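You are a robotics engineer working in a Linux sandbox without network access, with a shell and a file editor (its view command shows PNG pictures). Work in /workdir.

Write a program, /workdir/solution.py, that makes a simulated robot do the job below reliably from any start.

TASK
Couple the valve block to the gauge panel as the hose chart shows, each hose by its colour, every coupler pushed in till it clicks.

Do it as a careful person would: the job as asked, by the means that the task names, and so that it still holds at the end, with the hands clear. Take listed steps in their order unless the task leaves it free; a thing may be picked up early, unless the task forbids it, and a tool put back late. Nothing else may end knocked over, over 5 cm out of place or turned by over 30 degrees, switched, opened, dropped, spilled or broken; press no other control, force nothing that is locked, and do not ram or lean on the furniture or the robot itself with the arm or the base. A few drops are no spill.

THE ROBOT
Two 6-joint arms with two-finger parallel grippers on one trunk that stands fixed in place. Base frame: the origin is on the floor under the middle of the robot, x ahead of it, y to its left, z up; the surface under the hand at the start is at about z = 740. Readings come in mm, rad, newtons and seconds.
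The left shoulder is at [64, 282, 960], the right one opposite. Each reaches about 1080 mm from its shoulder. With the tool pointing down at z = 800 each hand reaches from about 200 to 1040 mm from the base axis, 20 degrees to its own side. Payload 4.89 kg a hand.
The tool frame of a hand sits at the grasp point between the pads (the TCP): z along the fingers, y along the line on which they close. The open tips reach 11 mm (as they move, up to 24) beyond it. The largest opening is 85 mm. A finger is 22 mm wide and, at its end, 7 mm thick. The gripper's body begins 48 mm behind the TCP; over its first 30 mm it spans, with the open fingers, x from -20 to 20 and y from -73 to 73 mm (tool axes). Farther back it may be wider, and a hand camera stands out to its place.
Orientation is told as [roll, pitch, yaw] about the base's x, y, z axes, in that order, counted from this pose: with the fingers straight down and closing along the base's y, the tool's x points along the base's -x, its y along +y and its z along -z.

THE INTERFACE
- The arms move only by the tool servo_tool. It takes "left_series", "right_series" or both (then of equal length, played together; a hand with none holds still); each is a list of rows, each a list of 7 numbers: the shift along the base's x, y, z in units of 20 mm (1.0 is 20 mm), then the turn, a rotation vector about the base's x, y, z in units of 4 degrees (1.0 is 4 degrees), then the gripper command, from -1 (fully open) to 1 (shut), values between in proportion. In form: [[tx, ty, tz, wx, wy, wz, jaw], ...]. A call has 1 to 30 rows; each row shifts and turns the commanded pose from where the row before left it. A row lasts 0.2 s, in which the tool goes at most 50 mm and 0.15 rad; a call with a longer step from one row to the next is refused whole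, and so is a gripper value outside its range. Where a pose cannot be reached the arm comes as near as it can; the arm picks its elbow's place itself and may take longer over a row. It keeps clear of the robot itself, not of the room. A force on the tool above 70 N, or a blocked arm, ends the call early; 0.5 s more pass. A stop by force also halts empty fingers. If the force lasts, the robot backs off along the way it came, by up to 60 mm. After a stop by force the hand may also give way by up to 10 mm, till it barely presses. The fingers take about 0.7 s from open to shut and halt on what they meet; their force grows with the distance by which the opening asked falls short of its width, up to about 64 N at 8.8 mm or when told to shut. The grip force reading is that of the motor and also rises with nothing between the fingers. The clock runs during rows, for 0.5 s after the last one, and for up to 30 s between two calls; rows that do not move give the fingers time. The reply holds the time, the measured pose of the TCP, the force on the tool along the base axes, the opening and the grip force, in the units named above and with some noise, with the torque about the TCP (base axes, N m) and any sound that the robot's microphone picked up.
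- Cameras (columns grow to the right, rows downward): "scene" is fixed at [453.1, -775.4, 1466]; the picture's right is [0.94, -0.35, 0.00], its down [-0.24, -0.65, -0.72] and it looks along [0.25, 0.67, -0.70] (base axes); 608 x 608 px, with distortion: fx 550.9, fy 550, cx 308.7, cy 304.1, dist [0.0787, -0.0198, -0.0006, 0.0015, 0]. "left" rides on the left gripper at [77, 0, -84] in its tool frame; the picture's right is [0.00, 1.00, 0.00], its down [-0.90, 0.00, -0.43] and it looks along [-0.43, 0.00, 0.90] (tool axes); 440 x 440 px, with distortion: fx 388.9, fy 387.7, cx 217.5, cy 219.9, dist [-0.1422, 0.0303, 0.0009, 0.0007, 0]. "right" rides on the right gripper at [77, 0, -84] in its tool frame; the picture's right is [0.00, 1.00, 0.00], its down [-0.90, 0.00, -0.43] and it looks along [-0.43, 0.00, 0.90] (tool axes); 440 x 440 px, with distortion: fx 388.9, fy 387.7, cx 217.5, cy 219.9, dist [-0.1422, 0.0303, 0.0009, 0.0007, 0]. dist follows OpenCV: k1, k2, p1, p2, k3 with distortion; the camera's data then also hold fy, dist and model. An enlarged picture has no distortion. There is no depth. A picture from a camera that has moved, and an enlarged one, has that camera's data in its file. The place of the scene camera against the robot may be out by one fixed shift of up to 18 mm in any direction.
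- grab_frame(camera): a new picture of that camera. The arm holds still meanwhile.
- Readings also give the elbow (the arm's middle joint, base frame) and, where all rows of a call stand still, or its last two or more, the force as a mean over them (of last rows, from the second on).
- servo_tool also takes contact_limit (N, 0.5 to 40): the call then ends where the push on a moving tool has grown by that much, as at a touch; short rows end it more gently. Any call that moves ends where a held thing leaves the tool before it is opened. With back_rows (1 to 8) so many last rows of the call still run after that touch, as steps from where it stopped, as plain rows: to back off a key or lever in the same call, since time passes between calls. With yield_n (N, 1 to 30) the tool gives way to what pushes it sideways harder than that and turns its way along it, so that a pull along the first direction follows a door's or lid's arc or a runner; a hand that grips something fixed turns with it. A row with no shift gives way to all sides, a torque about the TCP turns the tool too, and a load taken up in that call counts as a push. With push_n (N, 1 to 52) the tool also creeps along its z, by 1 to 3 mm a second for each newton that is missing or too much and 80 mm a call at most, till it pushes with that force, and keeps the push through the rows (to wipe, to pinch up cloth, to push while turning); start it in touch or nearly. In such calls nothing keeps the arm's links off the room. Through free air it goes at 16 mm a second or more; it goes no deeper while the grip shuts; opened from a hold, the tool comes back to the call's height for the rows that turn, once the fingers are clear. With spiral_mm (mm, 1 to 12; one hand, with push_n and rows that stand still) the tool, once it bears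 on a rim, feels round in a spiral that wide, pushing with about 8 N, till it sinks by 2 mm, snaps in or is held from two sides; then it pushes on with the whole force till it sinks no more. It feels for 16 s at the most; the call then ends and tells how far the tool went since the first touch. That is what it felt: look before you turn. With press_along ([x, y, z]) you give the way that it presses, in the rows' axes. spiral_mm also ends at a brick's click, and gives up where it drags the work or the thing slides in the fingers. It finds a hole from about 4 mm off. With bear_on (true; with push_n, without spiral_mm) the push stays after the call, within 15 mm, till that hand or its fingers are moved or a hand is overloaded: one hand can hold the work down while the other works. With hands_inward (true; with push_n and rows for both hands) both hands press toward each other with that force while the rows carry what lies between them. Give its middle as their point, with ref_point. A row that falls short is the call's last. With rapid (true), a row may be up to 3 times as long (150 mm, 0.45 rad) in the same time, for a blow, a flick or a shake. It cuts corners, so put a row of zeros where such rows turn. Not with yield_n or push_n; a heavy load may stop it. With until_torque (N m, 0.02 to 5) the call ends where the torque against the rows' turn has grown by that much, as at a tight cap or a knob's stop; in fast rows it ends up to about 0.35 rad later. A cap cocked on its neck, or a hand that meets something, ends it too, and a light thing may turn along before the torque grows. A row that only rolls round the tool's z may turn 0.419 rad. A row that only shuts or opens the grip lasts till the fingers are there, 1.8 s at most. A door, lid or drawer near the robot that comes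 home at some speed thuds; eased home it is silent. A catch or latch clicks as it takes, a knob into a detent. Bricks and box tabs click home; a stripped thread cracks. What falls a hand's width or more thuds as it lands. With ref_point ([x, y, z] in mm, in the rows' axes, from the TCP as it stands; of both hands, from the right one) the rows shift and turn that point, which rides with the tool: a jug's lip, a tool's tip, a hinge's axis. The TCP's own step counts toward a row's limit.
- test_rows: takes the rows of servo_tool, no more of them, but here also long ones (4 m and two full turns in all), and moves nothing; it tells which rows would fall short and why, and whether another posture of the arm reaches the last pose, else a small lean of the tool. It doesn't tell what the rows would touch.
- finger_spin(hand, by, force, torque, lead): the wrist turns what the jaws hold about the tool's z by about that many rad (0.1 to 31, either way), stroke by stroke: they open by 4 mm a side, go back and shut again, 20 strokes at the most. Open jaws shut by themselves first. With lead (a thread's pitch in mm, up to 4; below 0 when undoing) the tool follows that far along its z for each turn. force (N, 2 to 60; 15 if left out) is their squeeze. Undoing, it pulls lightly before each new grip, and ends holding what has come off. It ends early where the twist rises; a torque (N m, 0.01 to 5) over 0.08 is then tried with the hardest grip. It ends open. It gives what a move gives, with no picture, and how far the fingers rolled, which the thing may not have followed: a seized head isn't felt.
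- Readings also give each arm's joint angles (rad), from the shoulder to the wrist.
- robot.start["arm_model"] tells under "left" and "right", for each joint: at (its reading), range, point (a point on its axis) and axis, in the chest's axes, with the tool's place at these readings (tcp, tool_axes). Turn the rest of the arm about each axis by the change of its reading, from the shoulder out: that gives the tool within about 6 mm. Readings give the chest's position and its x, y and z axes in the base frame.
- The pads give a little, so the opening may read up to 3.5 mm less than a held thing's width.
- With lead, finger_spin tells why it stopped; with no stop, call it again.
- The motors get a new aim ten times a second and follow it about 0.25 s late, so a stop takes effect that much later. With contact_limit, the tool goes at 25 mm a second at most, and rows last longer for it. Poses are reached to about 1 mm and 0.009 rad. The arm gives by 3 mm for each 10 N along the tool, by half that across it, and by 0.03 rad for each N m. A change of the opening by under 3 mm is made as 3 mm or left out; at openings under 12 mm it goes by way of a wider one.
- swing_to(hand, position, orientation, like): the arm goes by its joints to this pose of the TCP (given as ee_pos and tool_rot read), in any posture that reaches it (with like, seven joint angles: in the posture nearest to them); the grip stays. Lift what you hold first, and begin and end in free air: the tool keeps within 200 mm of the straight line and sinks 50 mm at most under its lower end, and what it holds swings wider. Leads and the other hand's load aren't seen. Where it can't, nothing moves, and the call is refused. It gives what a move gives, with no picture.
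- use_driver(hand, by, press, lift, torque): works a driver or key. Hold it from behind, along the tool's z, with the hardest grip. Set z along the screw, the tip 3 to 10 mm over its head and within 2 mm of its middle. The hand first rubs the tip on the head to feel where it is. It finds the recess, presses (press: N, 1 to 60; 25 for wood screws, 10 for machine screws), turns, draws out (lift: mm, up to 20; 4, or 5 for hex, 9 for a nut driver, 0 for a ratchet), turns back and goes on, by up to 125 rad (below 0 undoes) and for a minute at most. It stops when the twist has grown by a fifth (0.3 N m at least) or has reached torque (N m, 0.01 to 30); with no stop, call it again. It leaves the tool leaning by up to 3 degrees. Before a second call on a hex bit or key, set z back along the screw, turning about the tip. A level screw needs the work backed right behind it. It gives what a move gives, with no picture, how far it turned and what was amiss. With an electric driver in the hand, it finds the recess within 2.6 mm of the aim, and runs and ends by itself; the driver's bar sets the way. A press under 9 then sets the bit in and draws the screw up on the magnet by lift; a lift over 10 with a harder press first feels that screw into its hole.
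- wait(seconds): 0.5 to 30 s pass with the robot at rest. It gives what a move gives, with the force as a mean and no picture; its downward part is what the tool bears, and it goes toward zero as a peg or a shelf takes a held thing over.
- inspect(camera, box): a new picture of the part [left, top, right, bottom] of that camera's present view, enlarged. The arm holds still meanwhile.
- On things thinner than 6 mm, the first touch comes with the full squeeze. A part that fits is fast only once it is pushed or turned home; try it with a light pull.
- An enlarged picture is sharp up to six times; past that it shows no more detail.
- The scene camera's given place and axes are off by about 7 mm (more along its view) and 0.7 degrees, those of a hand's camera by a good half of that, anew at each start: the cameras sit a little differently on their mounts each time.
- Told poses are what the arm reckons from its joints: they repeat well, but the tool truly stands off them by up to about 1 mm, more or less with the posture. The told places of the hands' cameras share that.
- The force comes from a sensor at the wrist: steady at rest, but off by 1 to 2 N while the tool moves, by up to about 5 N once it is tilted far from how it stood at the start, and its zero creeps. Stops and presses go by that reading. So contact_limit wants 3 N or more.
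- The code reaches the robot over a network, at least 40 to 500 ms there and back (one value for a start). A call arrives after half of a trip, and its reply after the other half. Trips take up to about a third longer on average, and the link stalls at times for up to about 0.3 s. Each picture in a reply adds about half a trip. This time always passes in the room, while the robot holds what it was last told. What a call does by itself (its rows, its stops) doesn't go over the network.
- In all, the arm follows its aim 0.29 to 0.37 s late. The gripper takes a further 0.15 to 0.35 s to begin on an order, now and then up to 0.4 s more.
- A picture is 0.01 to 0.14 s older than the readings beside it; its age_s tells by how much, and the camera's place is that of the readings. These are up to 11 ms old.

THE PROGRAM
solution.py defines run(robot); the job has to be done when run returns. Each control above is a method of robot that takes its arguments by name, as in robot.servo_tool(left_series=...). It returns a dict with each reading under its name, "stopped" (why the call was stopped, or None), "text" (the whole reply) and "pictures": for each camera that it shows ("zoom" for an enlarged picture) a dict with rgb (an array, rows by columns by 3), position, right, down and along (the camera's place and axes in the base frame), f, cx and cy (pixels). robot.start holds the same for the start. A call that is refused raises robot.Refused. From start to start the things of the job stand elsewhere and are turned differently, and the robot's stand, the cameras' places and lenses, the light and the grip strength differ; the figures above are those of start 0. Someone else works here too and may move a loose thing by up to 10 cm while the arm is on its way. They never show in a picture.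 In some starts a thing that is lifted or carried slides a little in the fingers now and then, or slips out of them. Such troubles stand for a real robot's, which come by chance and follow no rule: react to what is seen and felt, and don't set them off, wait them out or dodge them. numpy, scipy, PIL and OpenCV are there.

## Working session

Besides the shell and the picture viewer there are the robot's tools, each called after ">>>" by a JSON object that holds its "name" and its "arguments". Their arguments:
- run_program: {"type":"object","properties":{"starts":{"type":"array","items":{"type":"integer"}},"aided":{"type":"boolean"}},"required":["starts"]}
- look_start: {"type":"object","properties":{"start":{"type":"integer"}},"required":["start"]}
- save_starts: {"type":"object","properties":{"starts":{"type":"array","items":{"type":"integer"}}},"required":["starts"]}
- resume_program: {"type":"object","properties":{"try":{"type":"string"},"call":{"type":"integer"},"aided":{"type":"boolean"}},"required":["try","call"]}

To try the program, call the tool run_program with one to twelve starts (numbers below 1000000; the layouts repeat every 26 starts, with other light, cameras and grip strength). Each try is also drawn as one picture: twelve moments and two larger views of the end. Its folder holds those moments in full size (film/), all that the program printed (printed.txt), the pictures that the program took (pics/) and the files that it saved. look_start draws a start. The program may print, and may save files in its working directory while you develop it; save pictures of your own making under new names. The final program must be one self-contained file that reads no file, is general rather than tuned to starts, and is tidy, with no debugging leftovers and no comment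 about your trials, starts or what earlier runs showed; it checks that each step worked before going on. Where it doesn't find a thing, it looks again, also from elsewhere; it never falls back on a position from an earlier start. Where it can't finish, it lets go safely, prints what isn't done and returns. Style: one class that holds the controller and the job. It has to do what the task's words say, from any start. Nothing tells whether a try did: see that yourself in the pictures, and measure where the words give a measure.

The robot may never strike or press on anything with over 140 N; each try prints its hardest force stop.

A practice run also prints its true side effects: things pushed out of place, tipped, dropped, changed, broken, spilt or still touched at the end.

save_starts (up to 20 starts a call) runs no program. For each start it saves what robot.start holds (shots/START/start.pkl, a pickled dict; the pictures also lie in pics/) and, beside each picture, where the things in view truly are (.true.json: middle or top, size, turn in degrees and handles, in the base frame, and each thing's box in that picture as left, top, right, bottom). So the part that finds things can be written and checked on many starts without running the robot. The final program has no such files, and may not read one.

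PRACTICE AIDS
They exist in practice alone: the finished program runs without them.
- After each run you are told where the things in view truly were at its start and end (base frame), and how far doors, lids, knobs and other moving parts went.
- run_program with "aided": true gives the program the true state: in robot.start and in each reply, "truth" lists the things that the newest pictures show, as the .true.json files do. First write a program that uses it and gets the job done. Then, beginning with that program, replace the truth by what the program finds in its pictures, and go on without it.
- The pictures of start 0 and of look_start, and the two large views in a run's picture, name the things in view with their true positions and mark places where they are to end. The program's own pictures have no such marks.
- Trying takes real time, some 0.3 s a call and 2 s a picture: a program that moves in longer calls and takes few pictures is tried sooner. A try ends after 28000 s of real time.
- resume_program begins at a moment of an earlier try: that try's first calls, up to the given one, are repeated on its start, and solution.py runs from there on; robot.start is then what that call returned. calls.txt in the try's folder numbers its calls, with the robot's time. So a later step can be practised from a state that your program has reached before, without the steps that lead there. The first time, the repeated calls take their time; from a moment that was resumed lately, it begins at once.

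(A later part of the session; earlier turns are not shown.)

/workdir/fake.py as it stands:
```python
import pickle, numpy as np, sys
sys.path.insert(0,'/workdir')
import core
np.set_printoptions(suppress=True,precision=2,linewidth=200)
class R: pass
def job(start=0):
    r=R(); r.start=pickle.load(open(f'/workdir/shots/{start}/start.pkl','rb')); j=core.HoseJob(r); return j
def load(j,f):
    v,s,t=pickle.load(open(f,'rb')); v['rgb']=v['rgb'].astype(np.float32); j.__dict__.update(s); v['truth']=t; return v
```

```bash
cd /workdir && grep -n "> regrasp" runs/020_start4/log.txt | head; awk '/564\.[0-9] c29/,/> let_go/' runs/020_start4/log.txt | cut -c1-190 | head -40
```

```text
45: 191.2 c106 v33    > regrasp left {yellow [638.3 300.3 749.1] 0.00 -100.0 2.5 0.99 0.18 True} 60
78: 303.1 c162 v42    > regrasp right {orange [ 727.6 -219.9  749.1] 0.00 -40.0 4.0 0.98 0.07 True} 60
109: 406.2 c215 v51    > regrasp right {orange [ 637.6 -259.7  749.1] 0.00 100.0 3.0 0.99 0.26 True} 60
177: 620.0 c317 v68    > regrasp left {black [638.2 220.3 749.1] 0.00 -100.0 0.68 1.00 -0.37 True} 60
200: 744.6 c375 v77    > regrasp left {black [638.2 220.3 749.1] 0.00 40.0 3.6 1.01 -0.55 True} 60
232: 842.6 c428 v86    > regrasp right {red [ 727.5 -299.9  749.1] 0.00 -40.0 4.5 0.98 -0.09 True} 60
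323:1119.0 c566 v111    > regrasp right {green [ 667.5 -299.8  749.1] 0.00 100.0 1.09 0.95 -0.42 True} 60
 564.4 c292 v61        . [-89.5  -0.   85.9] [ -0.2 -50.2] [-0.7  0.1 -1.8] 26.5
 564.4 c293 v61  < work_on True cpu 1.42
 564.4 c293 v61  > work_on black
 589.5 c306 v67      err [-0.6  2.3  1.1] 179.6 90
 589.5 c306 v67      rig [ 44. 254.   8.] -89 0
 589.5 c306 v67    < examine {black [792.4 274.3 749.1] 0.00 -89.4 0.68 1.00 -0.37 True} cpu 0.81
 589.5 c306 v67    < find_way {left 0 {black [638.2 220.3 749.1] 0.00 -100.0 0.68 1.00 -0.37 True} True} cpu 0.05
 589.5 c306 v67    > pick left {black [792.4 274.3 749.1] 0.00 -89.4 0.68 1.00 -0.37 True} 0
 614.7 c315 v68    > set_down left {black [638.2 220.3 749.1] 0.00 -100.0 0.68 1.00 -0.37 True}
 620.0 c317 v68    > regrasp left {black [638.2 220.3 749.1] 0.00 -100.0 0.68 1.00 -0.37 True} 60
 624.5 c320 v69      < sleeve_front -3.0 cpu 0.01
 632.0 c325 v69    > plug left (1 5)
 642.7 c328 v70      < sleeve_front -3.2 cpu 0.01
 642.7 c328 v70      inhand port [-8.7 -0.2 -8.6] 21 front -3.2
 650.1 c331 v70        . [  0.1   1.  -17.4] [ 10.2 -30.2] [-2.3  1.5  7.7] 16.0
 650.1 c331 v70      < enter_bore False cpu 0.01
 651.5 c332 v70      > sweep_mouth left [ 871.7 -118.   834.3] 10 -30.0 [1.  0.2 0. ]
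 664.0 c338 v70        . [ -1.7  -0.7 -17.8] [  9.9 -30.5] [-2.   1.2  3.4] 16.0
 664.0 c338 v70      < enter_bore False cpu 0.01
 665.5 c339 v70      > sweep_mouth left [ 871.7 -118.   834.3] 10 -30.0 [-0.2  1.   0. ]
 678.0 c345 v70        . [  1.4   0.6 -16.2] [  9.8 -30.5] [-2.5  1.2  7.7] 16.0
 678.0 c345 v70      < enter_bore False cpu 0.01
black hose: the bore of port 6 was not found
 679.5 c347 v70  > let_go
```

```bash
cd /workdir && wc -l core.py dev.py && sed -n 1,420p core.py
```

```text
 1289 core.py
   84 dev.py
 1373 total
"""Couple the valve block to the gauge panel as the hose chart shows.

Lengths are in mm, angles in degrees, forces in N.  A hand's attitude is a yaw about the
vertical and a pitch that swings the fingers toward the side of the hand camera.
"""
import itertools

import cv2
import numpy as np
from scipy.ndimage import map_coordinates
from scipy.optimize import least_squares
from scipy.spatial.transform import Rotation

HANDS = ("left", "right")
UP = np.array([0.0, 0.0, 1.0])

# Hue range of each hose colour; black is told by its darkness.
HUES = {"red": (-25, 12), "orange": (12, 35), "yellow": (35, 70), "green": (85, 170), "blue": (195, 255)}
COLOURS = (*HUES, "black")
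BLACK = COLOURS.index("black")

# The rig, from the middle of the valve ports at bench level: x away from the robot, y to its left.
PORT_NAMES = ("PTABRL", "123456")
VALVE, GAUGE = 0, 1
ROW_X, ROW_PITCH, ROW_TOP = (0.0, 138.0), (46.0, 54.0), (42.0, 34.0)
LABEL_SIZE, LABEL_X, PORT_RISE = 26.5, -29.0, 14.0
BENCH_X, BENCH_Y = (-165.0, 520.0), 640.0
# Fixed things as x from, x to, half width, height at the front, height at the back.
VALVE_BLOCK = ((-46, 20, 138, 42, 42), (-11, 11, 126, 56, 56), (-30, 2, 166, 32, 32))
GAUGE_PANEL = ((90, 160, 162, 34, 34), (127, 149, 146, 48, 48), (160, 262, 162, 40, 100), (188, 232, 192, 32, 32))
CHART, BACK_WALL = ((275, 520, 400, 10, 420),), ((520, 900, 900, 500, 500),)
FIXTURES = VALVE_BLOCK + GAUGE_PANEL + CHART + BACK_WALL
CHART_FACE = ((280, 520, 420, 0, 280),)
LOOPS = ((-30, 170, 150, 250, 250),)    # where the coupled hoses stand

# A hose has a coupler at each end: steel nose, coloured sleeve, steel ferrule.
NOSE, SLEEVE, FERRULE, RADIUS = 13.0, 28.0, 15.0, 8.0
HANG = 450.0                            # height of the hand at which a hose's other end leaves the bench
TETHER = 335.0                          # how far from a coupled end the other one can lie on the bench

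# Cells of a bench map hold the number of a colour, or one of these.
BARE, UNSEEN = -1, -2

# Points of a hand in its tool frame.
CAMERA, CAMERA_TILT = np.array([77.0, 0.0, -84.0]), 25.5
HEEL = np.array([-11.0, 0.0, 24.0])     # fingertip corner that touches the bench
TOE = np.array([11.0, 0.0, 24.0])       # fingertip corner that pushes a standing coupler home
GRIP = np.array([-6.5, 0.0, 18.6])      # point between the pads that lies on a held coupler's axis
GRIP_BEHIND = 4.5                       # how far that point is behind the middle of the sleeve
OPEN, AJAR, NARROW = 85.0, 28.0, 21.0
STIFFNESS = 2.0                         # N for each mm that a pushing hand is held back


class Trouble(Exception):
    """A step did not work out."""


class HoseJob:
    """Controller of the two arms and the job of coupling the hoses."""

    def __init__(self, robot):
        self.robot = robot
        self.state = dict(robot.start)
        self.sounds = []
        self.opening = dict.fromkeys(HANDS, OPEN)
        self.mount = {hand: np.zeros(6) for hand in HANDS}
        self.tint = {hand: np.ones(3) for hand in HANDS}
        self.arms = {hand: self.measure_arm(hand) for hand in HANDS}
        self.rig = {}
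        self.origin = np.array([720.0, 0.0, 740.0])
        self.rig_axes = np.eye(3)
        self.outline = self.hull_points(AJAR)
        self.chart = {}         # colour -> its gauge port and its valve port
        self.side = {}          # colour -> 1 if the hose lies on the left, -1 on the right
        self.standing = {}      # port -> colour of the coupler that stands in it
        self.clicked = set()
        self.awkward = []       # places where a coupler could not be taken
        self.held = None        # the held coupler as it lay, the hand's lean against it, its nose in the tool frame
        self.plan = None        # the latest map of the bench
        self.busy = None

    # ------------------------------------------------------------------ geometry

    @staticmethod
    def turn(axis, angle):
        return Rotation.from_euler(axis, angle, degrees=True).as_matrix()

    @staticmethod
    def attitude(yaw, pitch):
        """Tool axes as columns."""
        cy, sy = np.cos(np.radians(yaw)), np.sin(np.radians(yaw))
        cp, sp = np.cos(np.radians(pitch)), np.sin(np.radians(pitch))
        return np.array([[-cy * cp, -sy, -cy * sp], [-sy * cp, cy, -sy * sp], [sp, 0.0, -cp]])

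    @staticmethod
    def wrap(angle):
        return (angle + 180.0) % 360.0 - 180.0

    def to_base(self, points):
        return np.asarray(points, float) @ self.rig_axes.T + self.origin

    def to_rig(self, points):
        return (np.asarray(points, float) - self.origin) @ self.rig_axes

    @staticmethod
    def label_place(row, column):
        return np.array([ROW_X[row] + LABEL_X, (2.5 - column) * ROW_PITCH[row], ROW_TOP[row]])

    def port_place(self, port, hand=None):
        """Middle of a port's mouth; with a hand, as that arm reckons it."""
        local = self.label_place(*port) + [-LABEL_X, 0.0, PORT_RISE]
        if hand is None:
            return self.to_base(local)
        return self.rig[hand][:3] + self.turn("z", self.rig[hand][3]) @ local

    # ------------------------------------------------------------------ reach and clearance

    def measure_arm(self, hand):
        model = self.state["arm_model"][hand]
        points = np.array(model["point"]) + self.state["chest position"]
        across = np.array(model["axis"][1])
        planar = points - np.outer(points @ across, across)
        hand_link = np.linalg.norm(points[6] - points[5] - (points[6] - points[5]) @ np.array(model["axis"][6])
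                                   * np.array(model["axis"][6]))
        wrist = points[5] + np.array(model["axis"][5]) * ((points[6] - points[5]) @ np.array(model["axis"][5]))
        return {"base": points[0], "offset": (points[5] - points[0]) @ across, "link": hand_link,
                "tool": np.linalg.norm(np.array(model["tcp"]) + self.state["chest position"] - wrist),
                "span": np.linalg.norm(planar[3] - planar[1]) + np.linalg.norm(planar[4] - planar[3])}

    def heading(self, hand, place):
        away = np.asarray(place) - self.arms[hand]["base"]
        return np.degrees(np.arctan2(away[1], away[0]))

    def unwind(self, hand, place, yaw):
        """The turn of that yaw which the wrist can take at this place."""
        heading = self.heading(hand, place)
        return heading + self.wrap(yaw - heading)

    def posture(self, hand, place, axes):
        """Spare reach of the arm, roll of its last joint, and the places of its two wrist housings."""
        arm = self.arms[hand]
        wrist = place - arm["tool"] * axes[:, 2]
        away = wrist - arm["base"]
        swing = np.arctan2(away[1], away[0]) - np.arcsin(arm["offset"] / max(np.hypot(*away[:2]), 200.0))
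        ahead = np.array([np.cos(swing), np.sin(swing), 0.0])
        x, y, z = axes[:, 2]
        link = np.array([-z * ahead[0], -z * ahead[1], x * ahead[0] + y * ahead[1]])
        link /= max(np.linalg.norm(link), 1e-6)
        joint = wrist - arm["link"] * link
        spare = arm["span"] - np.hypot((joint - arm["base"]) @ ahead, joint[2] - arm["base"][2])
        roll = np.degrees(np.arctan2(link @ axes[:, 1], -link @ axes[:, 0]))
        return spare, roll, np.array([wrist, joint])

    def reaches(self, hand, place, yaw, pitch, margin=12.0):
        spare, roll, _ = self.posture(hand, place, self.attitude(yaw, pitch))
        return spare > margin and abs(roll) < 160.0 and abs(self.wrap(yaw - self.heading(hand, place))) < 160.0

    @staticmethod
    def hand_parts(opening):
        """Corners of the convex parts of a hand, in its tool frame: fingers first."""
        inner = opening / 2
        tip = 24.0 - 13.0 * (opening / OPEN) ** 2.5
        parts = []
        for side in (-1, 1):
            pad = itertools.product((-11, 11), (inner, inner + 7), (tip, tip - 38))
            back = itertools.product((-11, 11), (inner + 7, inner + 12), (tip - 6, tip - 38))
            link = [*itertools.product((-15, 15), (inner + 2, inner + 32), (tip - 42,)),
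                    *itertools.product((-19, 19), (10, 66 + opening / 12), (-62, -82))]
            parts += [np.array(list(part), float) * [1, side, 1] for part in (pad, back, link)]
        ring = [(39 * np.cos(a), 39 * np.sin(a)) for a in np.arange(8) * np.pi / 4]
        parts.append(np.array([(x, y, z) for x, y in ring for z in (-100, -150, -200)]))
        parts.append(np.array(list(itertools.product((-54, -30), (-20, 20), (-84, -120))), float))
        parts.append(np.array([(x, y, z) for x, z in ((65, -97), (88, -83), (98, -104), (76, -115))
                               for y in (-15, 15)], float))
        return parts

    def hull_points(self, opening):
        """Points that outline a hand."""
        points = [(a + b) / 2 for part in self.hand_parts(opening)
                  for a, b in itertools.combinations_with_replacement(part, 2)]
        return np.unique(np.round(points), axis=0)

    def gap_to(self, fixtures, points):
        """Distance of each point from these fixtures and from the standing couplers."""
        x, y, z = self.to_rig(points).T
        gap = np.full(len(x), 1e3)
        for x0, x1, half, front, back in fixtures:
            top = np.interp(x, (x0, x1), (front, back))
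            slope = np.hypot(1.0, (back - front) / (x1 - x0))
            outside = np.stack([np.maximum(x0 - x, x - x1), np.abs(y) - half, (z - top) / slope])
            gap = np.minimum(gap, np.linalg.norm(np.maximum(outside, 0), axis=0) + np.minimum(outside.max(0), 0))
        for port in self.standing:
            px, py, pz = self.to_rig(self.port_place(port))
            gap = np.minimum(gap, np.maximum(np.hypot(x - px, y - py) - RADIUS, z - pz - SLEEVE - FERRULE - 5))
        return gap

    def clearance(self, hand, place, yaw, pitch, fixtures=FIXTURES):
        axes = self.attitude(yaw, pitch)
        housings = self.posture(hand, place, axes)[2]
        return min(self.gap_to(fixtures, place + self.outline @ axes.T).min(), self.gap_to(fixtures, housings).min() - 70.0)

    def hands_by_distance(self, place):
        return sorted(HANDS, key=lambda hand: np.linalg.norm(place - self.arms[hand]["base"]))

    # ------------------------------------------------------------------ arm control

    def note(self, reply):
        self.state.update(reply)
        if reply.get("heard"):
            self.sounds.append(str(reply["heard"]))
        return reply

    def pose(self, hand):
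        axes = Rotation.from_euler("xyz", self.state[hand + "_tool_rot"]).as_matrix() @ self.attitude(0, 0)
        return np.array(self.state[hand + "_ee_pos"], float), axes

    def angles(self, hand):
        place, axes = self.pose(hand)
        yaw = np.degrees(np.arctan2(-axes[0, 1], axes[1, 1]))
        return self.unwind(hand, place, yaw), np.degrees(np.arctan2(axes[2, 0], -axes[2, 2]))

    def point(self, hand, local):
        place, axes = self.pose(hand)
        return place + axes @ local

    def force(self, hand):
        return np.array(self.state[hand + "_ft_force"], float)

    def row(self, hand, shift=(0, 0, 0), turn=(0, 0, 0)):
        jaw = float(np.clip(1 - 2 * self.opening[hand] / OPEN, -1, 1))
        return [float(v) / 20 for v in shift] + [float(np.degrees(v)) / 4 for v in turn] + [jaw]

    def play(self, hand, rows, **options):
        """Run the rows; tells whether they all ran."""
        for first in range(0, len(rows), 30):
            reply = self.note(self.robot.servo_tool(**{hand + "_series": rows[first:first + 30]}, **options))
            if reply["stopped"] or "out of reach" in reply["text"]:
                return False
        return True

    def follow(self, hand, poses, speed=45.0, rest=0, **options):
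        """Go through poses (place, yaw, pitch), drawn in toward the arm's base where they are too far."""
        place, axes = self.pose(hand)
        last = np.r_[place, self.angles(hand)]
        rows = []
        for goal, yaw, pitch in poses:
            goal = np.r_[goal, self.unwind(hand, goal, yaw), pitch]
            change = goal - last
            count = max(1, int(np.ceil(max(np.linalg.norm(change[:3]) / speed, np.hypot(*change[3:]) / 7.5))))
            for step in range(1, count + 1):
                now = last + change * step / count
                next_place, next_axes = now[:3], self.attitude(*now[3:])
                for _ in range(4):
                    lack = 6.0 - self.posture(hand, next_place, next_axes)[0]
                    inward = (self.arms[hand]["base"] - next_place) * [1, 1, 0]
                    next_place = next_place + max(lack, 0.0) * inward / np.linalg.norm(inward)
                turn = Rotation.from_matrix(next_axes @ axes.T).as_rotvec()
                parts = int(np.ceil(max(np.linalg.norm(next_place - place) / 49, np.linalg.norm(turn) / 0.148, 0.1)))
                rows += [self.row(hand, (next_place - place) / parts, turn / parts)] * parts
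                place, axes = next_place, next_axes
            last = goal
        return self.play(hand, rows + [self.row(hand)] * rest, **options)

    def go(self, hand, place, yaw, pitch, **options):
        return self.follow(hand, [(place, yaw, pitch)], **options)

    def shift(self, hand, by, speed=10.0, rest=0, **options):
        """Move the commanded place, whatever the tool is bearing on."""
        count = max(1, int(np.ceil(np.linalg.norm(by) / speed)))
        return self.play(hand, [self.row(hand, np.asarray(by) / count)] * count + [self.row(hand)] * rest, **options)

    def set_jaws(self, hand, opening):
        self.opening[hand] = opening
        self.play(hand, [self.row(hand)])
        return self.state[hand + "_width"]

    def at_height(self, place, height):
        return np.r_[place[:2], self.origin[2] + height]

    def move(self, hand, poses, **options):
        if not self.follow(hand, poses, **options):
            raise Trouble(f"the {hand} arm was held up on its way")

    def rise(self, hand, height):
        """Go straight up; among the hoses with care, stepping aside where one catches on the hand."""
        place, angles = self.pose(hand)[0], self.angles(hand)
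        _, y, z = self.to_rig(place)
        if z > height - 25.0:
            return
        if not self.standing or abs(y) > 330.0:
            return self.move(hand, [(self.at_height(place, height), *angles)])
        for aside in ((0, 0, 0), (70, 0, 0), (-70, 0, 0), (0, 90, 0), (0, -90, 0)):
            foot = place + self.turn("z", angles[0]) @ aside
            if any(aside):
                here = self.pose(hand)[0]
                slack = max(self.to_rig(here)[2] - 90.0, z)
                self.follow(hand, [(self.at_height(spot, slack), *angles) for spot in (here, foot)], contact_limit=12.0)
            if self.go(hand, self.at_height(foot, height), *angles, contact_limit=12.0):
                return
        raise Trouble(f"the {hand} hand is caught")

    def travel(self, hand, place, yaw, pitch):
        """Take an empty hand to a pose by way of the free air over the bench and the hoses."""
        self.take_over(hand)
        start, height = self.pose(hand)[0], 340.0 if self.standing else 200.0
        near = np.linalg.norm(place - start) < 120.0 and np.hypot(*self.wrap(np.subtract(self.angles(hand), (yaw, pitch)))) < 25.0
        if near and self.to_rig([start, place])[:, 2].min() > 150.0:
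            return self.move(hand, [(place, yaw, pitch)])
        self.rise(hand, height)
        self.move(hand, [(self.at_height(place, max(height, self.to_rig(place)[2])), yaw, pitch), (place, yaw, pitch)])

    def park(self, hand):
        side = 1 if hand == "left" else -1
        self.travel(hand, np.array([480.0, side * 560.0, self.origin[2] + 340.0]), 0.0, 0.0)

    def take_over(self, hand):
        """Only one arm is over the bench at a time."""
        if self.busy != hand:
            other = self.busy = HANDS[1 - HANDS.index(hand)]
            self.park(other)
            self.busy = hand

    # ------------------------------------------------------------------ cameras

    def picture(self, hand, around=None, span=90.0):
        """A picture of a hand camera; around a place, an enlarged one about span wide."""
        if around is None:
            shot = self.note(self.robot.grab_frame(camera=hand))["pictures"][hand]
        else:
            whole = around[0]
            middle = self.project(whole, around[1])[0]
            half = np.clip(span / 2 * whole["K"][0, 0] / np.linalg.norm(around[1] - whole["origin"]), 40, 200)
            middle = np.clip(middle, half, whole["rgb"].shape[0] - half)
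            box = [int(v) for v in np.r_[middle - half, middle + half]]
            shot = self.note(self.robot.inspect(camera=hand, box=box))["pictures"]["zoom"]
        view = {"hand": hand, "rgb": shot["rgb"].astype(np.float32), "tool": self.pose(hand),
                "opening": self.state[hand + "_width"], "lens": np.array(shot.get("dist", np.zeros(5)), float),
                "K": np.array([[shot["f"], 0, shot["cx"]], [0, shot.get("fy", shot["f"]), shot["cy"]], [0, 0, 1.0]]),
                "told": (np.array(shot["position"], float), np.array([shot["right"], shot["down"], shot["along"]]))}
        return self.mounted(view, self.mount[hand])

    @staticmethod
    def mounted(view, mount):
        """The view with its camera's place and axes corrected for the way it sits on its mount."""
        origin, axes = view["told"]
        axes = Rotation.from_rotvec(mount[3:], degrees=True).as_matrix() @ axes
        return {**view, "origin": origin - mount[:3] @ axes, "axes": axes}

    @staticmethod
    def project(view, points):
        local = (np.reshape(points, (-1, 3)) - view["origin"]) @ view["axes"].T
        x, y = np.clip(local[:, :2] / np.maximum(local[:, 2:], 1.0), -1.5, 1.5).T
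        k1, k2, p1, p2, k3 = view["lens"]
        r2 = x * x + y * y
        scale = 1 + r2 * (k1 + r2 * (k2 + r2 * k3))
        bent = np.c_[x * scale + 2 * p1 * x * y + p2 * (r2 + 2 * x * x), y * scale + p1 * (r2 + 2 * y * y) + 2 * p2 * x * y]
        return bent * np.diag(view["K"])[:2] + view["K"][:2, 2]

    @staticmethod
    def straighten(view, pixels):
        """Pixels as directions in the camera's axes, with a depth of one."""
        flat = cv2.undistortPointsIter(np.asarray(pixels, float).reshape(-1, 1, 2), view["K"], view["lens"],
                                       None, None, (cv2.TERM_CRITERIA_COUNT, 20, 0)).reshape(-1, 2)
        return np.c_[flat, np.ones(len(flat))]

    @staticmethod
    def on_level(view, directions, level):
        rays = directions @ view["axes"]
        return view["origin"] + rays * ((level - view["origin"][2]) / np.minimum(rays[:, 2], -1e-3))[:, None]

    def vantage(self, hand, target, distance, yaw, pitch=CAMERA_TILT, aside=0.0):
        """A pose in reach that has the camera look at the target, as near to this attitude as may be."""
        heading = self.heading(hand, target)
        off = self.wrap(yaw - heading)
        for cut, share in sorted(itertools.product(range(0, 65, 5), (1.0, 0.75, 0.5, 0.25, 0.0)),
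                                 key=lambda c: c[0] + 0.2 * abs(off) * (1 - c[1])):
            axes = self.attitude(heading + off * share, pitch - cut)
            sight = self.attitude(heading + off * share, pitch - cut - CAMERA_TILT)[:, 2]
            place = target - distance * sight - axes @ CAMERA + aside * axes[:, 1]
            place[2] = max(place[2], self.origin[2] + 170.0)
            if pitch - cut > -45 and self.reaches(hand, place, heading + off * share, pitch - cut):
                return place, heading + off * share, pitch - cut
        return None

    def look(self, hand, target, distance, yaw, pitch=CAMERA_TILT, aside=0.0):
        pose = self.vantage(hand, target, distance, yaw, pitch, aside)
        if pose is None:
            return None
        self.opening[hand] = OPEN
        self.travel(hand, *pose)
        return self.picture(hand)

    def unhidden(self, view):
        """Pixels that the hand's own fingers leave free."""
        free = np.ones(view["rgb"].shape[:2], np.uint8)
        place, axes = view["tool"]
        for part in self.hand_parts(view["opening"])[:6]:
            corners = self.project(view, place + part @ axes.T)
            cv2.fillConvexPoly(free, cv2.convexHull(np.round(corners).astype(np.int32)), 0)
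        size = int(view["K"][0, 0] / 40) | 1
        return cv2.erode(free, np.ones((size, size), np.uint8)) > 0

    def facing(self, view, fixtures, margin=3.0):
        """Pixels whose line of sight meets one of these fixtures."""
        size = len(view["rgb"])
        grid = np.mgrid[:size:2, :size:2][::-1]
        rays = self.straighten(view, grid.reshape(2, -1).T) @ view["axes"] @ self.rig_axes
        hit = np.zeros(len(rays), bool)
        for x0, x1, half, front, back in fixtures:
            slope = (back - front) / (x1 - x0)
            normals = np.array([(-1, 0, 0), (1, 0, 0), (0, -1, 0), (0, 1, 0), (0, 0, -1), (-slope, 0, 1)])
            room = np.array([-x0, x1, half, half, 0, front - slope * x0]) + margin - normals @ self.to_rig(view["origin"])
            rate = rays @ normals.T + 1e-9
            hit |= np.where(rate < 0, room / rate, 0).max(1) < np.where(rate > 0, room / rate, np.inf).min(1)
        return hit.reshape(grid.shape[1:]).repeat(2, 0).repeat(2, 1)[:size, :size]

    def sample(self, view, image, points, outside):
        """Values of an image at the pixels where a view shows these points."""
        u, v = np.round(self.project(view, points)).astype(int).T
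        inside = (np.minimum(u, v) >= 0) & (np.maximum(u, v) < len(image))
```

```bash
cd /workdir && cat dev.py && cat sm.py && cat vw.py && cat mkx.py && ls runs | tail -20
```

```text
import pickle, time, traceback, builtins
LOG=None; CAP=2000
def print(*a):
    global LOG
    LOG=LOG or open('log.txt','w')
    builtins.print(*a,file=LOG,flush=True)
def brief(o):
    if isinstance(o,np.ndarray): return str(np.round(o,1)) if o.size<12 else 'arr'
    if isinstance(o,dict): return '{'+' '.join(brief(v) for k,v in o.items())+'}' if len(o)<9 else 'dict'
    if isinstance(o,(list,tuple)): return '('+' '.join(brief(v) for v in o[:8])+')'
    if isinstance(o,(float,np.floating)): return '%.1f'%o if abs(o)>2 else '%.2f'%o
    return str(o)
class Dev(HoseJob):
    n=0; calls=0; depth=0; verbose=False
    def log(self,*a): print('%6.1f c%d v%d'%(self.state['time_s'],self.calls,self.n),'  '*self.depth,*[brief(x) for x in a])
    def note(self,r):
        self.calls+=1
        if r.get('heard'): self.log('HEARD',r['heard'])
        if r.get('truth'): self.truth=r['truth']
        return super().note(r)
    def dump(self,v,name):
        pickle.dump((v,{k:getattr(self,k) for k in 'origin rig_axes rig mount tint standing clicked chart side awkward busy held'.split()},self.state.get('truth')),open(name,'wb'))
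    def picture(self,*a,**k):
        v=super().picture(*a,**k)
        self.dump({**v,'rgb':v['rgb'].astype(np.uint8)},f'v{self.n:03d}.pkl'); self.n+=1
        return v
    def play(self,hand,rows,**o):
        ok=super().play(hand,rows,**o)
        if (not ok and 'as much as was asked' not in self.state['text']) or 'spiral_mm' in o: self.log('!!',str([l[:220] for l in self.state['text'].split('\n') if not l.startswith(('left_','right_','chest','time_s','left joints','right joints'))]))
        if self.verbose: self.log('.',self.point(hand,self.verbose[0])-self.verbose[1],np.array(self.angles(hand)),self.force(hand),self.state[hand+'_width'])
        return ok
    def scene(self): self.note(self.robot.grab_frame(camera='scene'))
    def enter_bore(self,hand,nose,mouth):
        self.verbose=(nose,mouth)
        try: return super().enter_bore(hand,nose,mouth)
        finally: self.verbose=False
    def press_home(self,hand,port,*a):
        self.verbose=(TOE,self.port_place(port,hand))
        try: return super().press_home(hand,port,*a)
        finally: self.verbose=False
    def inhand(self,hand,tag):
        v=self.picture(hand); h=self.held; p,a=self.pose(hand); yaw,pitch=self.angles(hand)
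        c={**h,'yaw':yaw,'tilt':pitch-h['lean']}; c['middle']=p+a@h['nose']-(SLEEVE/2+NOSE)*self.nose_axis(c)
        t=[x for x in self.state.get('truth') or [] if x['name']==h['colour']+' coupler']
        if t:
            x=min(t,key=lambda x:np.linalg.norm(np.array(x['centre'])-p)); self.log('inhand',tag,(x['centre']-c['middle'])@self.attitude(c['yaw'],c['tilt']),x['tilt'],'front',self.sleeve_front(v,c,12.0))
    def move(self,hand,poses,**o):
        super().move(hand,poses,**o)
        if self.held and o.get('speed')==25.0 and 'rest' not in o and self.to_rig(self.pose(hand)[0])[2]<190: self.inhand(hand,'port')
    def examine(self,c,*a):
        r=super().examine(c,*a)
        t=[x for x in self.state.get('truth') or [] if x['name']==c['colour']+' coupler']
        if t and r:
            x=min(t,key=lambda x:np.linalg.norm(np.array(x['centre'])-r['middle'])); self.log('err',r['middle']-x['centre'],self.wrap(r['yaw']-x['yaw']-90),x['tilt'])
        if r: self.log('rig',self.to_rig(r['middle']).round(),round(r['yaw']),round(r['tilt']))
        return r
    def work_on(self,colour):
        if self.state['time_s']>CAP: raise SystemError('time cap')
        self.dump(None,f's{self.calls:04d}.pkl')
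        try: return super().work_on(colour)
        finally: self.scene()
    def calibrate(self,hand):
        super().calibrate(hand); self.log(hand,self.rig[hand],self.mount[hand],self.tint[hand])
    def check_ports(self):
        before=set(self.clicked); super().check_ports(); self.log('doubtful',str(before-self.clicked))
def traced(name):
    f=getattr(Dev,name)
    def g(self,*a,**k):
        t=time.process_time(); self.log('>',name,*[x for x in a if not (isinstance(x,np.ndarray) and x.size>12)]) if name in LOUD else None; self.depth+=1
        try: r=f(self,*a,**k)
        finally: self.depth-=1
        if r is not None or name not in LOUD: self.log('<',name,r,'cpu',time.process_time()-t)
        return r
    setattr(Dev,name,g)
LOUD='work_on pick set_down regrasp hoist plug press_home let_go sweep_mouth press_again unplug'.split()
for _n in LOUD+'chart_rows order_of_work examine find_way enter_bore held_sideways sleeve_front landing_spot'.split(): traced(_n)
def run(robot):
    np.set_printoptions(suppress=True,precision=2,linewidth=200)
    j=Dev(robot); t=time.time()
    try: j.run()
    except Exception: print(traceback.format_exc())
    j.scene(); j.log('END real',time.time()-t)
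import sys,re,os
def summary(d,lim):
    out=[];cur=None
    for l in open(d+'/log.txt'):
        m=re.match(r' *([\d.]+) c(\d+) v(\d+) +(.*)',l)
        if not m:
            if cur is not None and 'hose:' in l: cur.append('['+l.strip().split(': ',1)[-1][:46]+']')
            elif not l.startswith('  '): out.append([l.strip()])
            continue
        t,c,v,b=m.groups(); w=b.split()
        if b.startswith('> work_on'): cur=['%4d c%s v%s %s'%(float(t),c,v,w[2])]; out.append(cur)
        elif b.startswith('< order'): pass
        elif cur is None: continue
        elif b.startswith('< examine None'): cur.append('x')
        elif b.startswith('< find_way None'): cur.append('noway')
        elif b.startswith('rig '): cur.append('E(%s)'%','.join('%d'%float(x) for x in re.findall(r'-?[\d.]+',b)))
        elif b.startswith('> pick'): cur.append('pick'+w[2][0]+w[-1])
        elif b.startswith('> plug'): cur.append('->'+('PTABRL','123456')[int(w[3][1])][int(w[4][0])])
        elif b.startswith('> '): cur.append({'regrasp':'pivot','press_again':'AGAIN','sweep_mouth':'SWEEP','unplug':'UNPLUG'}[w[1]]) if w[1] not in ('press_home','let_go','set_down','hoist') else None
        elif b.startswith('HEARD'): cur.append(w[1].upper() if w[1]!='snap' else 'ok')
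        elif b.startswith('< enter_bore False'): cur.append('nobore')
        elif b.startswith('!!'): cur.append('spiral' if 'first touch' in b else '!!'+''.join(re.findall(r'limit at (\d+)',b))+('reach' if 'reach' in b else '')+('left' if 'left the' in b or 'no longer' in b else ''))
        elif b.startswith('doubtful'): out.append([b]) if 'set()' not in b else None
        elif b.startswith('END'): out.append([t,b])
    print('==',d)
    clean=re.compile(r' *\d+ c\d+ v\d+ \w+ E\([^)]*\) pick\w+ (pivot )?->\w (spiral )?ok$')
    for o in out[:lim]:
        s=' '.join(o)
        if not (os.environ.get('Q') and clean.match(s)): print(s[:240])
for d in sys.argv[2:]: summary(d,int(sys.argv[1]))
# usage: vw.py rundir cols size n n n...  (v/a.png: pictures, with paint if P in env)
import sys,os,cv2
from fake import *
d=sys.argv[1]; cols,size=int(sys.argv[2]),int(sys.argv[3]); j=job(int(d.split('start')[1].strip('/'))%26)
pal=np.array([[255,0,0],[255,128,0],[255,255,0],[0,200,0],[0,0,255],[0,0,0],[90,90,90],[200,200,200]],np.uint8)
ims=[]
for n in sys.argv[4:]:
    v=load(j,f'{d}/v{int(n):03d}.pkl'); l=[v['rgb'].astype(np.uint8)]
    if os.environ.get('P'): l.append(pal[j.paint(v,v['origin'][2]-740)])
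    for im in l:
        im=cv2.resize(im,(size,size),interpolation=cv2.INTER_AREA if size<len(im) else cv2.INTER_CUBIC)[...,::-1].copy(); cv2.putText(im,n,(4,14),0,0.5,(0,255,255),1); ims.append(im)
while len(ims)%cols: ims.append(np.zeros_like(ims[0]))
cv2.imwrite('v/a.png',np.vstack([np.hstack(ims[i:i+cols]) for i in range(0,len(ims),cols)]))
# usage: mkx.py state.pkl exp.py  -> solution.py with embedded state
import sys,pickle,base64,zlib
v,s,t=pickle.load(open(sys.argv[1],'rb'))
st=pickle.load(open('/workdir/shots/%d/start.pkl'%(int(sys.argv[1].split('start')[1].split('/')[0])%26),'rb'))
import numpy as np
def plain(o):
    if isinstance(o,np.ndarray): return 'np.array(%r)'%o.tolist()
    if isinstance(o,dict): return '{'+', '.join('%r: %s'%(k,plain(x)) for k,x in o.items())+'}'
    if isinstance(o,(list,)): return '['+', '.join(plain(x) for x in o)+']'
    if isinstance(o,(tuple,)): return '('+''.join(plain(x)+', ' for x in o)+')'
    if isinstance(o,np.generic): return repr(o.item())
    return repr(o)
dev=open('dev.py').read().split('def run(robot)')[0]
open('solution.py','w').write(open('core.py').read()+dev+'\nSAVED='+plain(s)+'\nARM='+repr(st['arm_model'])+'''
def resumed(robot):
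    np.set_printoptions(suppress=True,precision=1,linewidth=200)
    robot.start.setdefault('arm_model',ARM)
    j=Dev(robot); j.__dict__.update(SAVED); j.outline=j.hull_points(AJAR)
    for h in HANDS: j.opening[h]=0.0 if j.state[h+'_grasp_force']>20 else j.state[h+'_width']
    return j
'''+open(sys.argv[2]).read())
017_start10
017_start11
017_start2
017_start3
017_start4
017_start5
017_start6
017_start7
017_start8
017_start9
018_start0
019_start0
020_start0
020_start1
020_start12
020_start2
020_start3
020_start4
020_start5
020_start9
```

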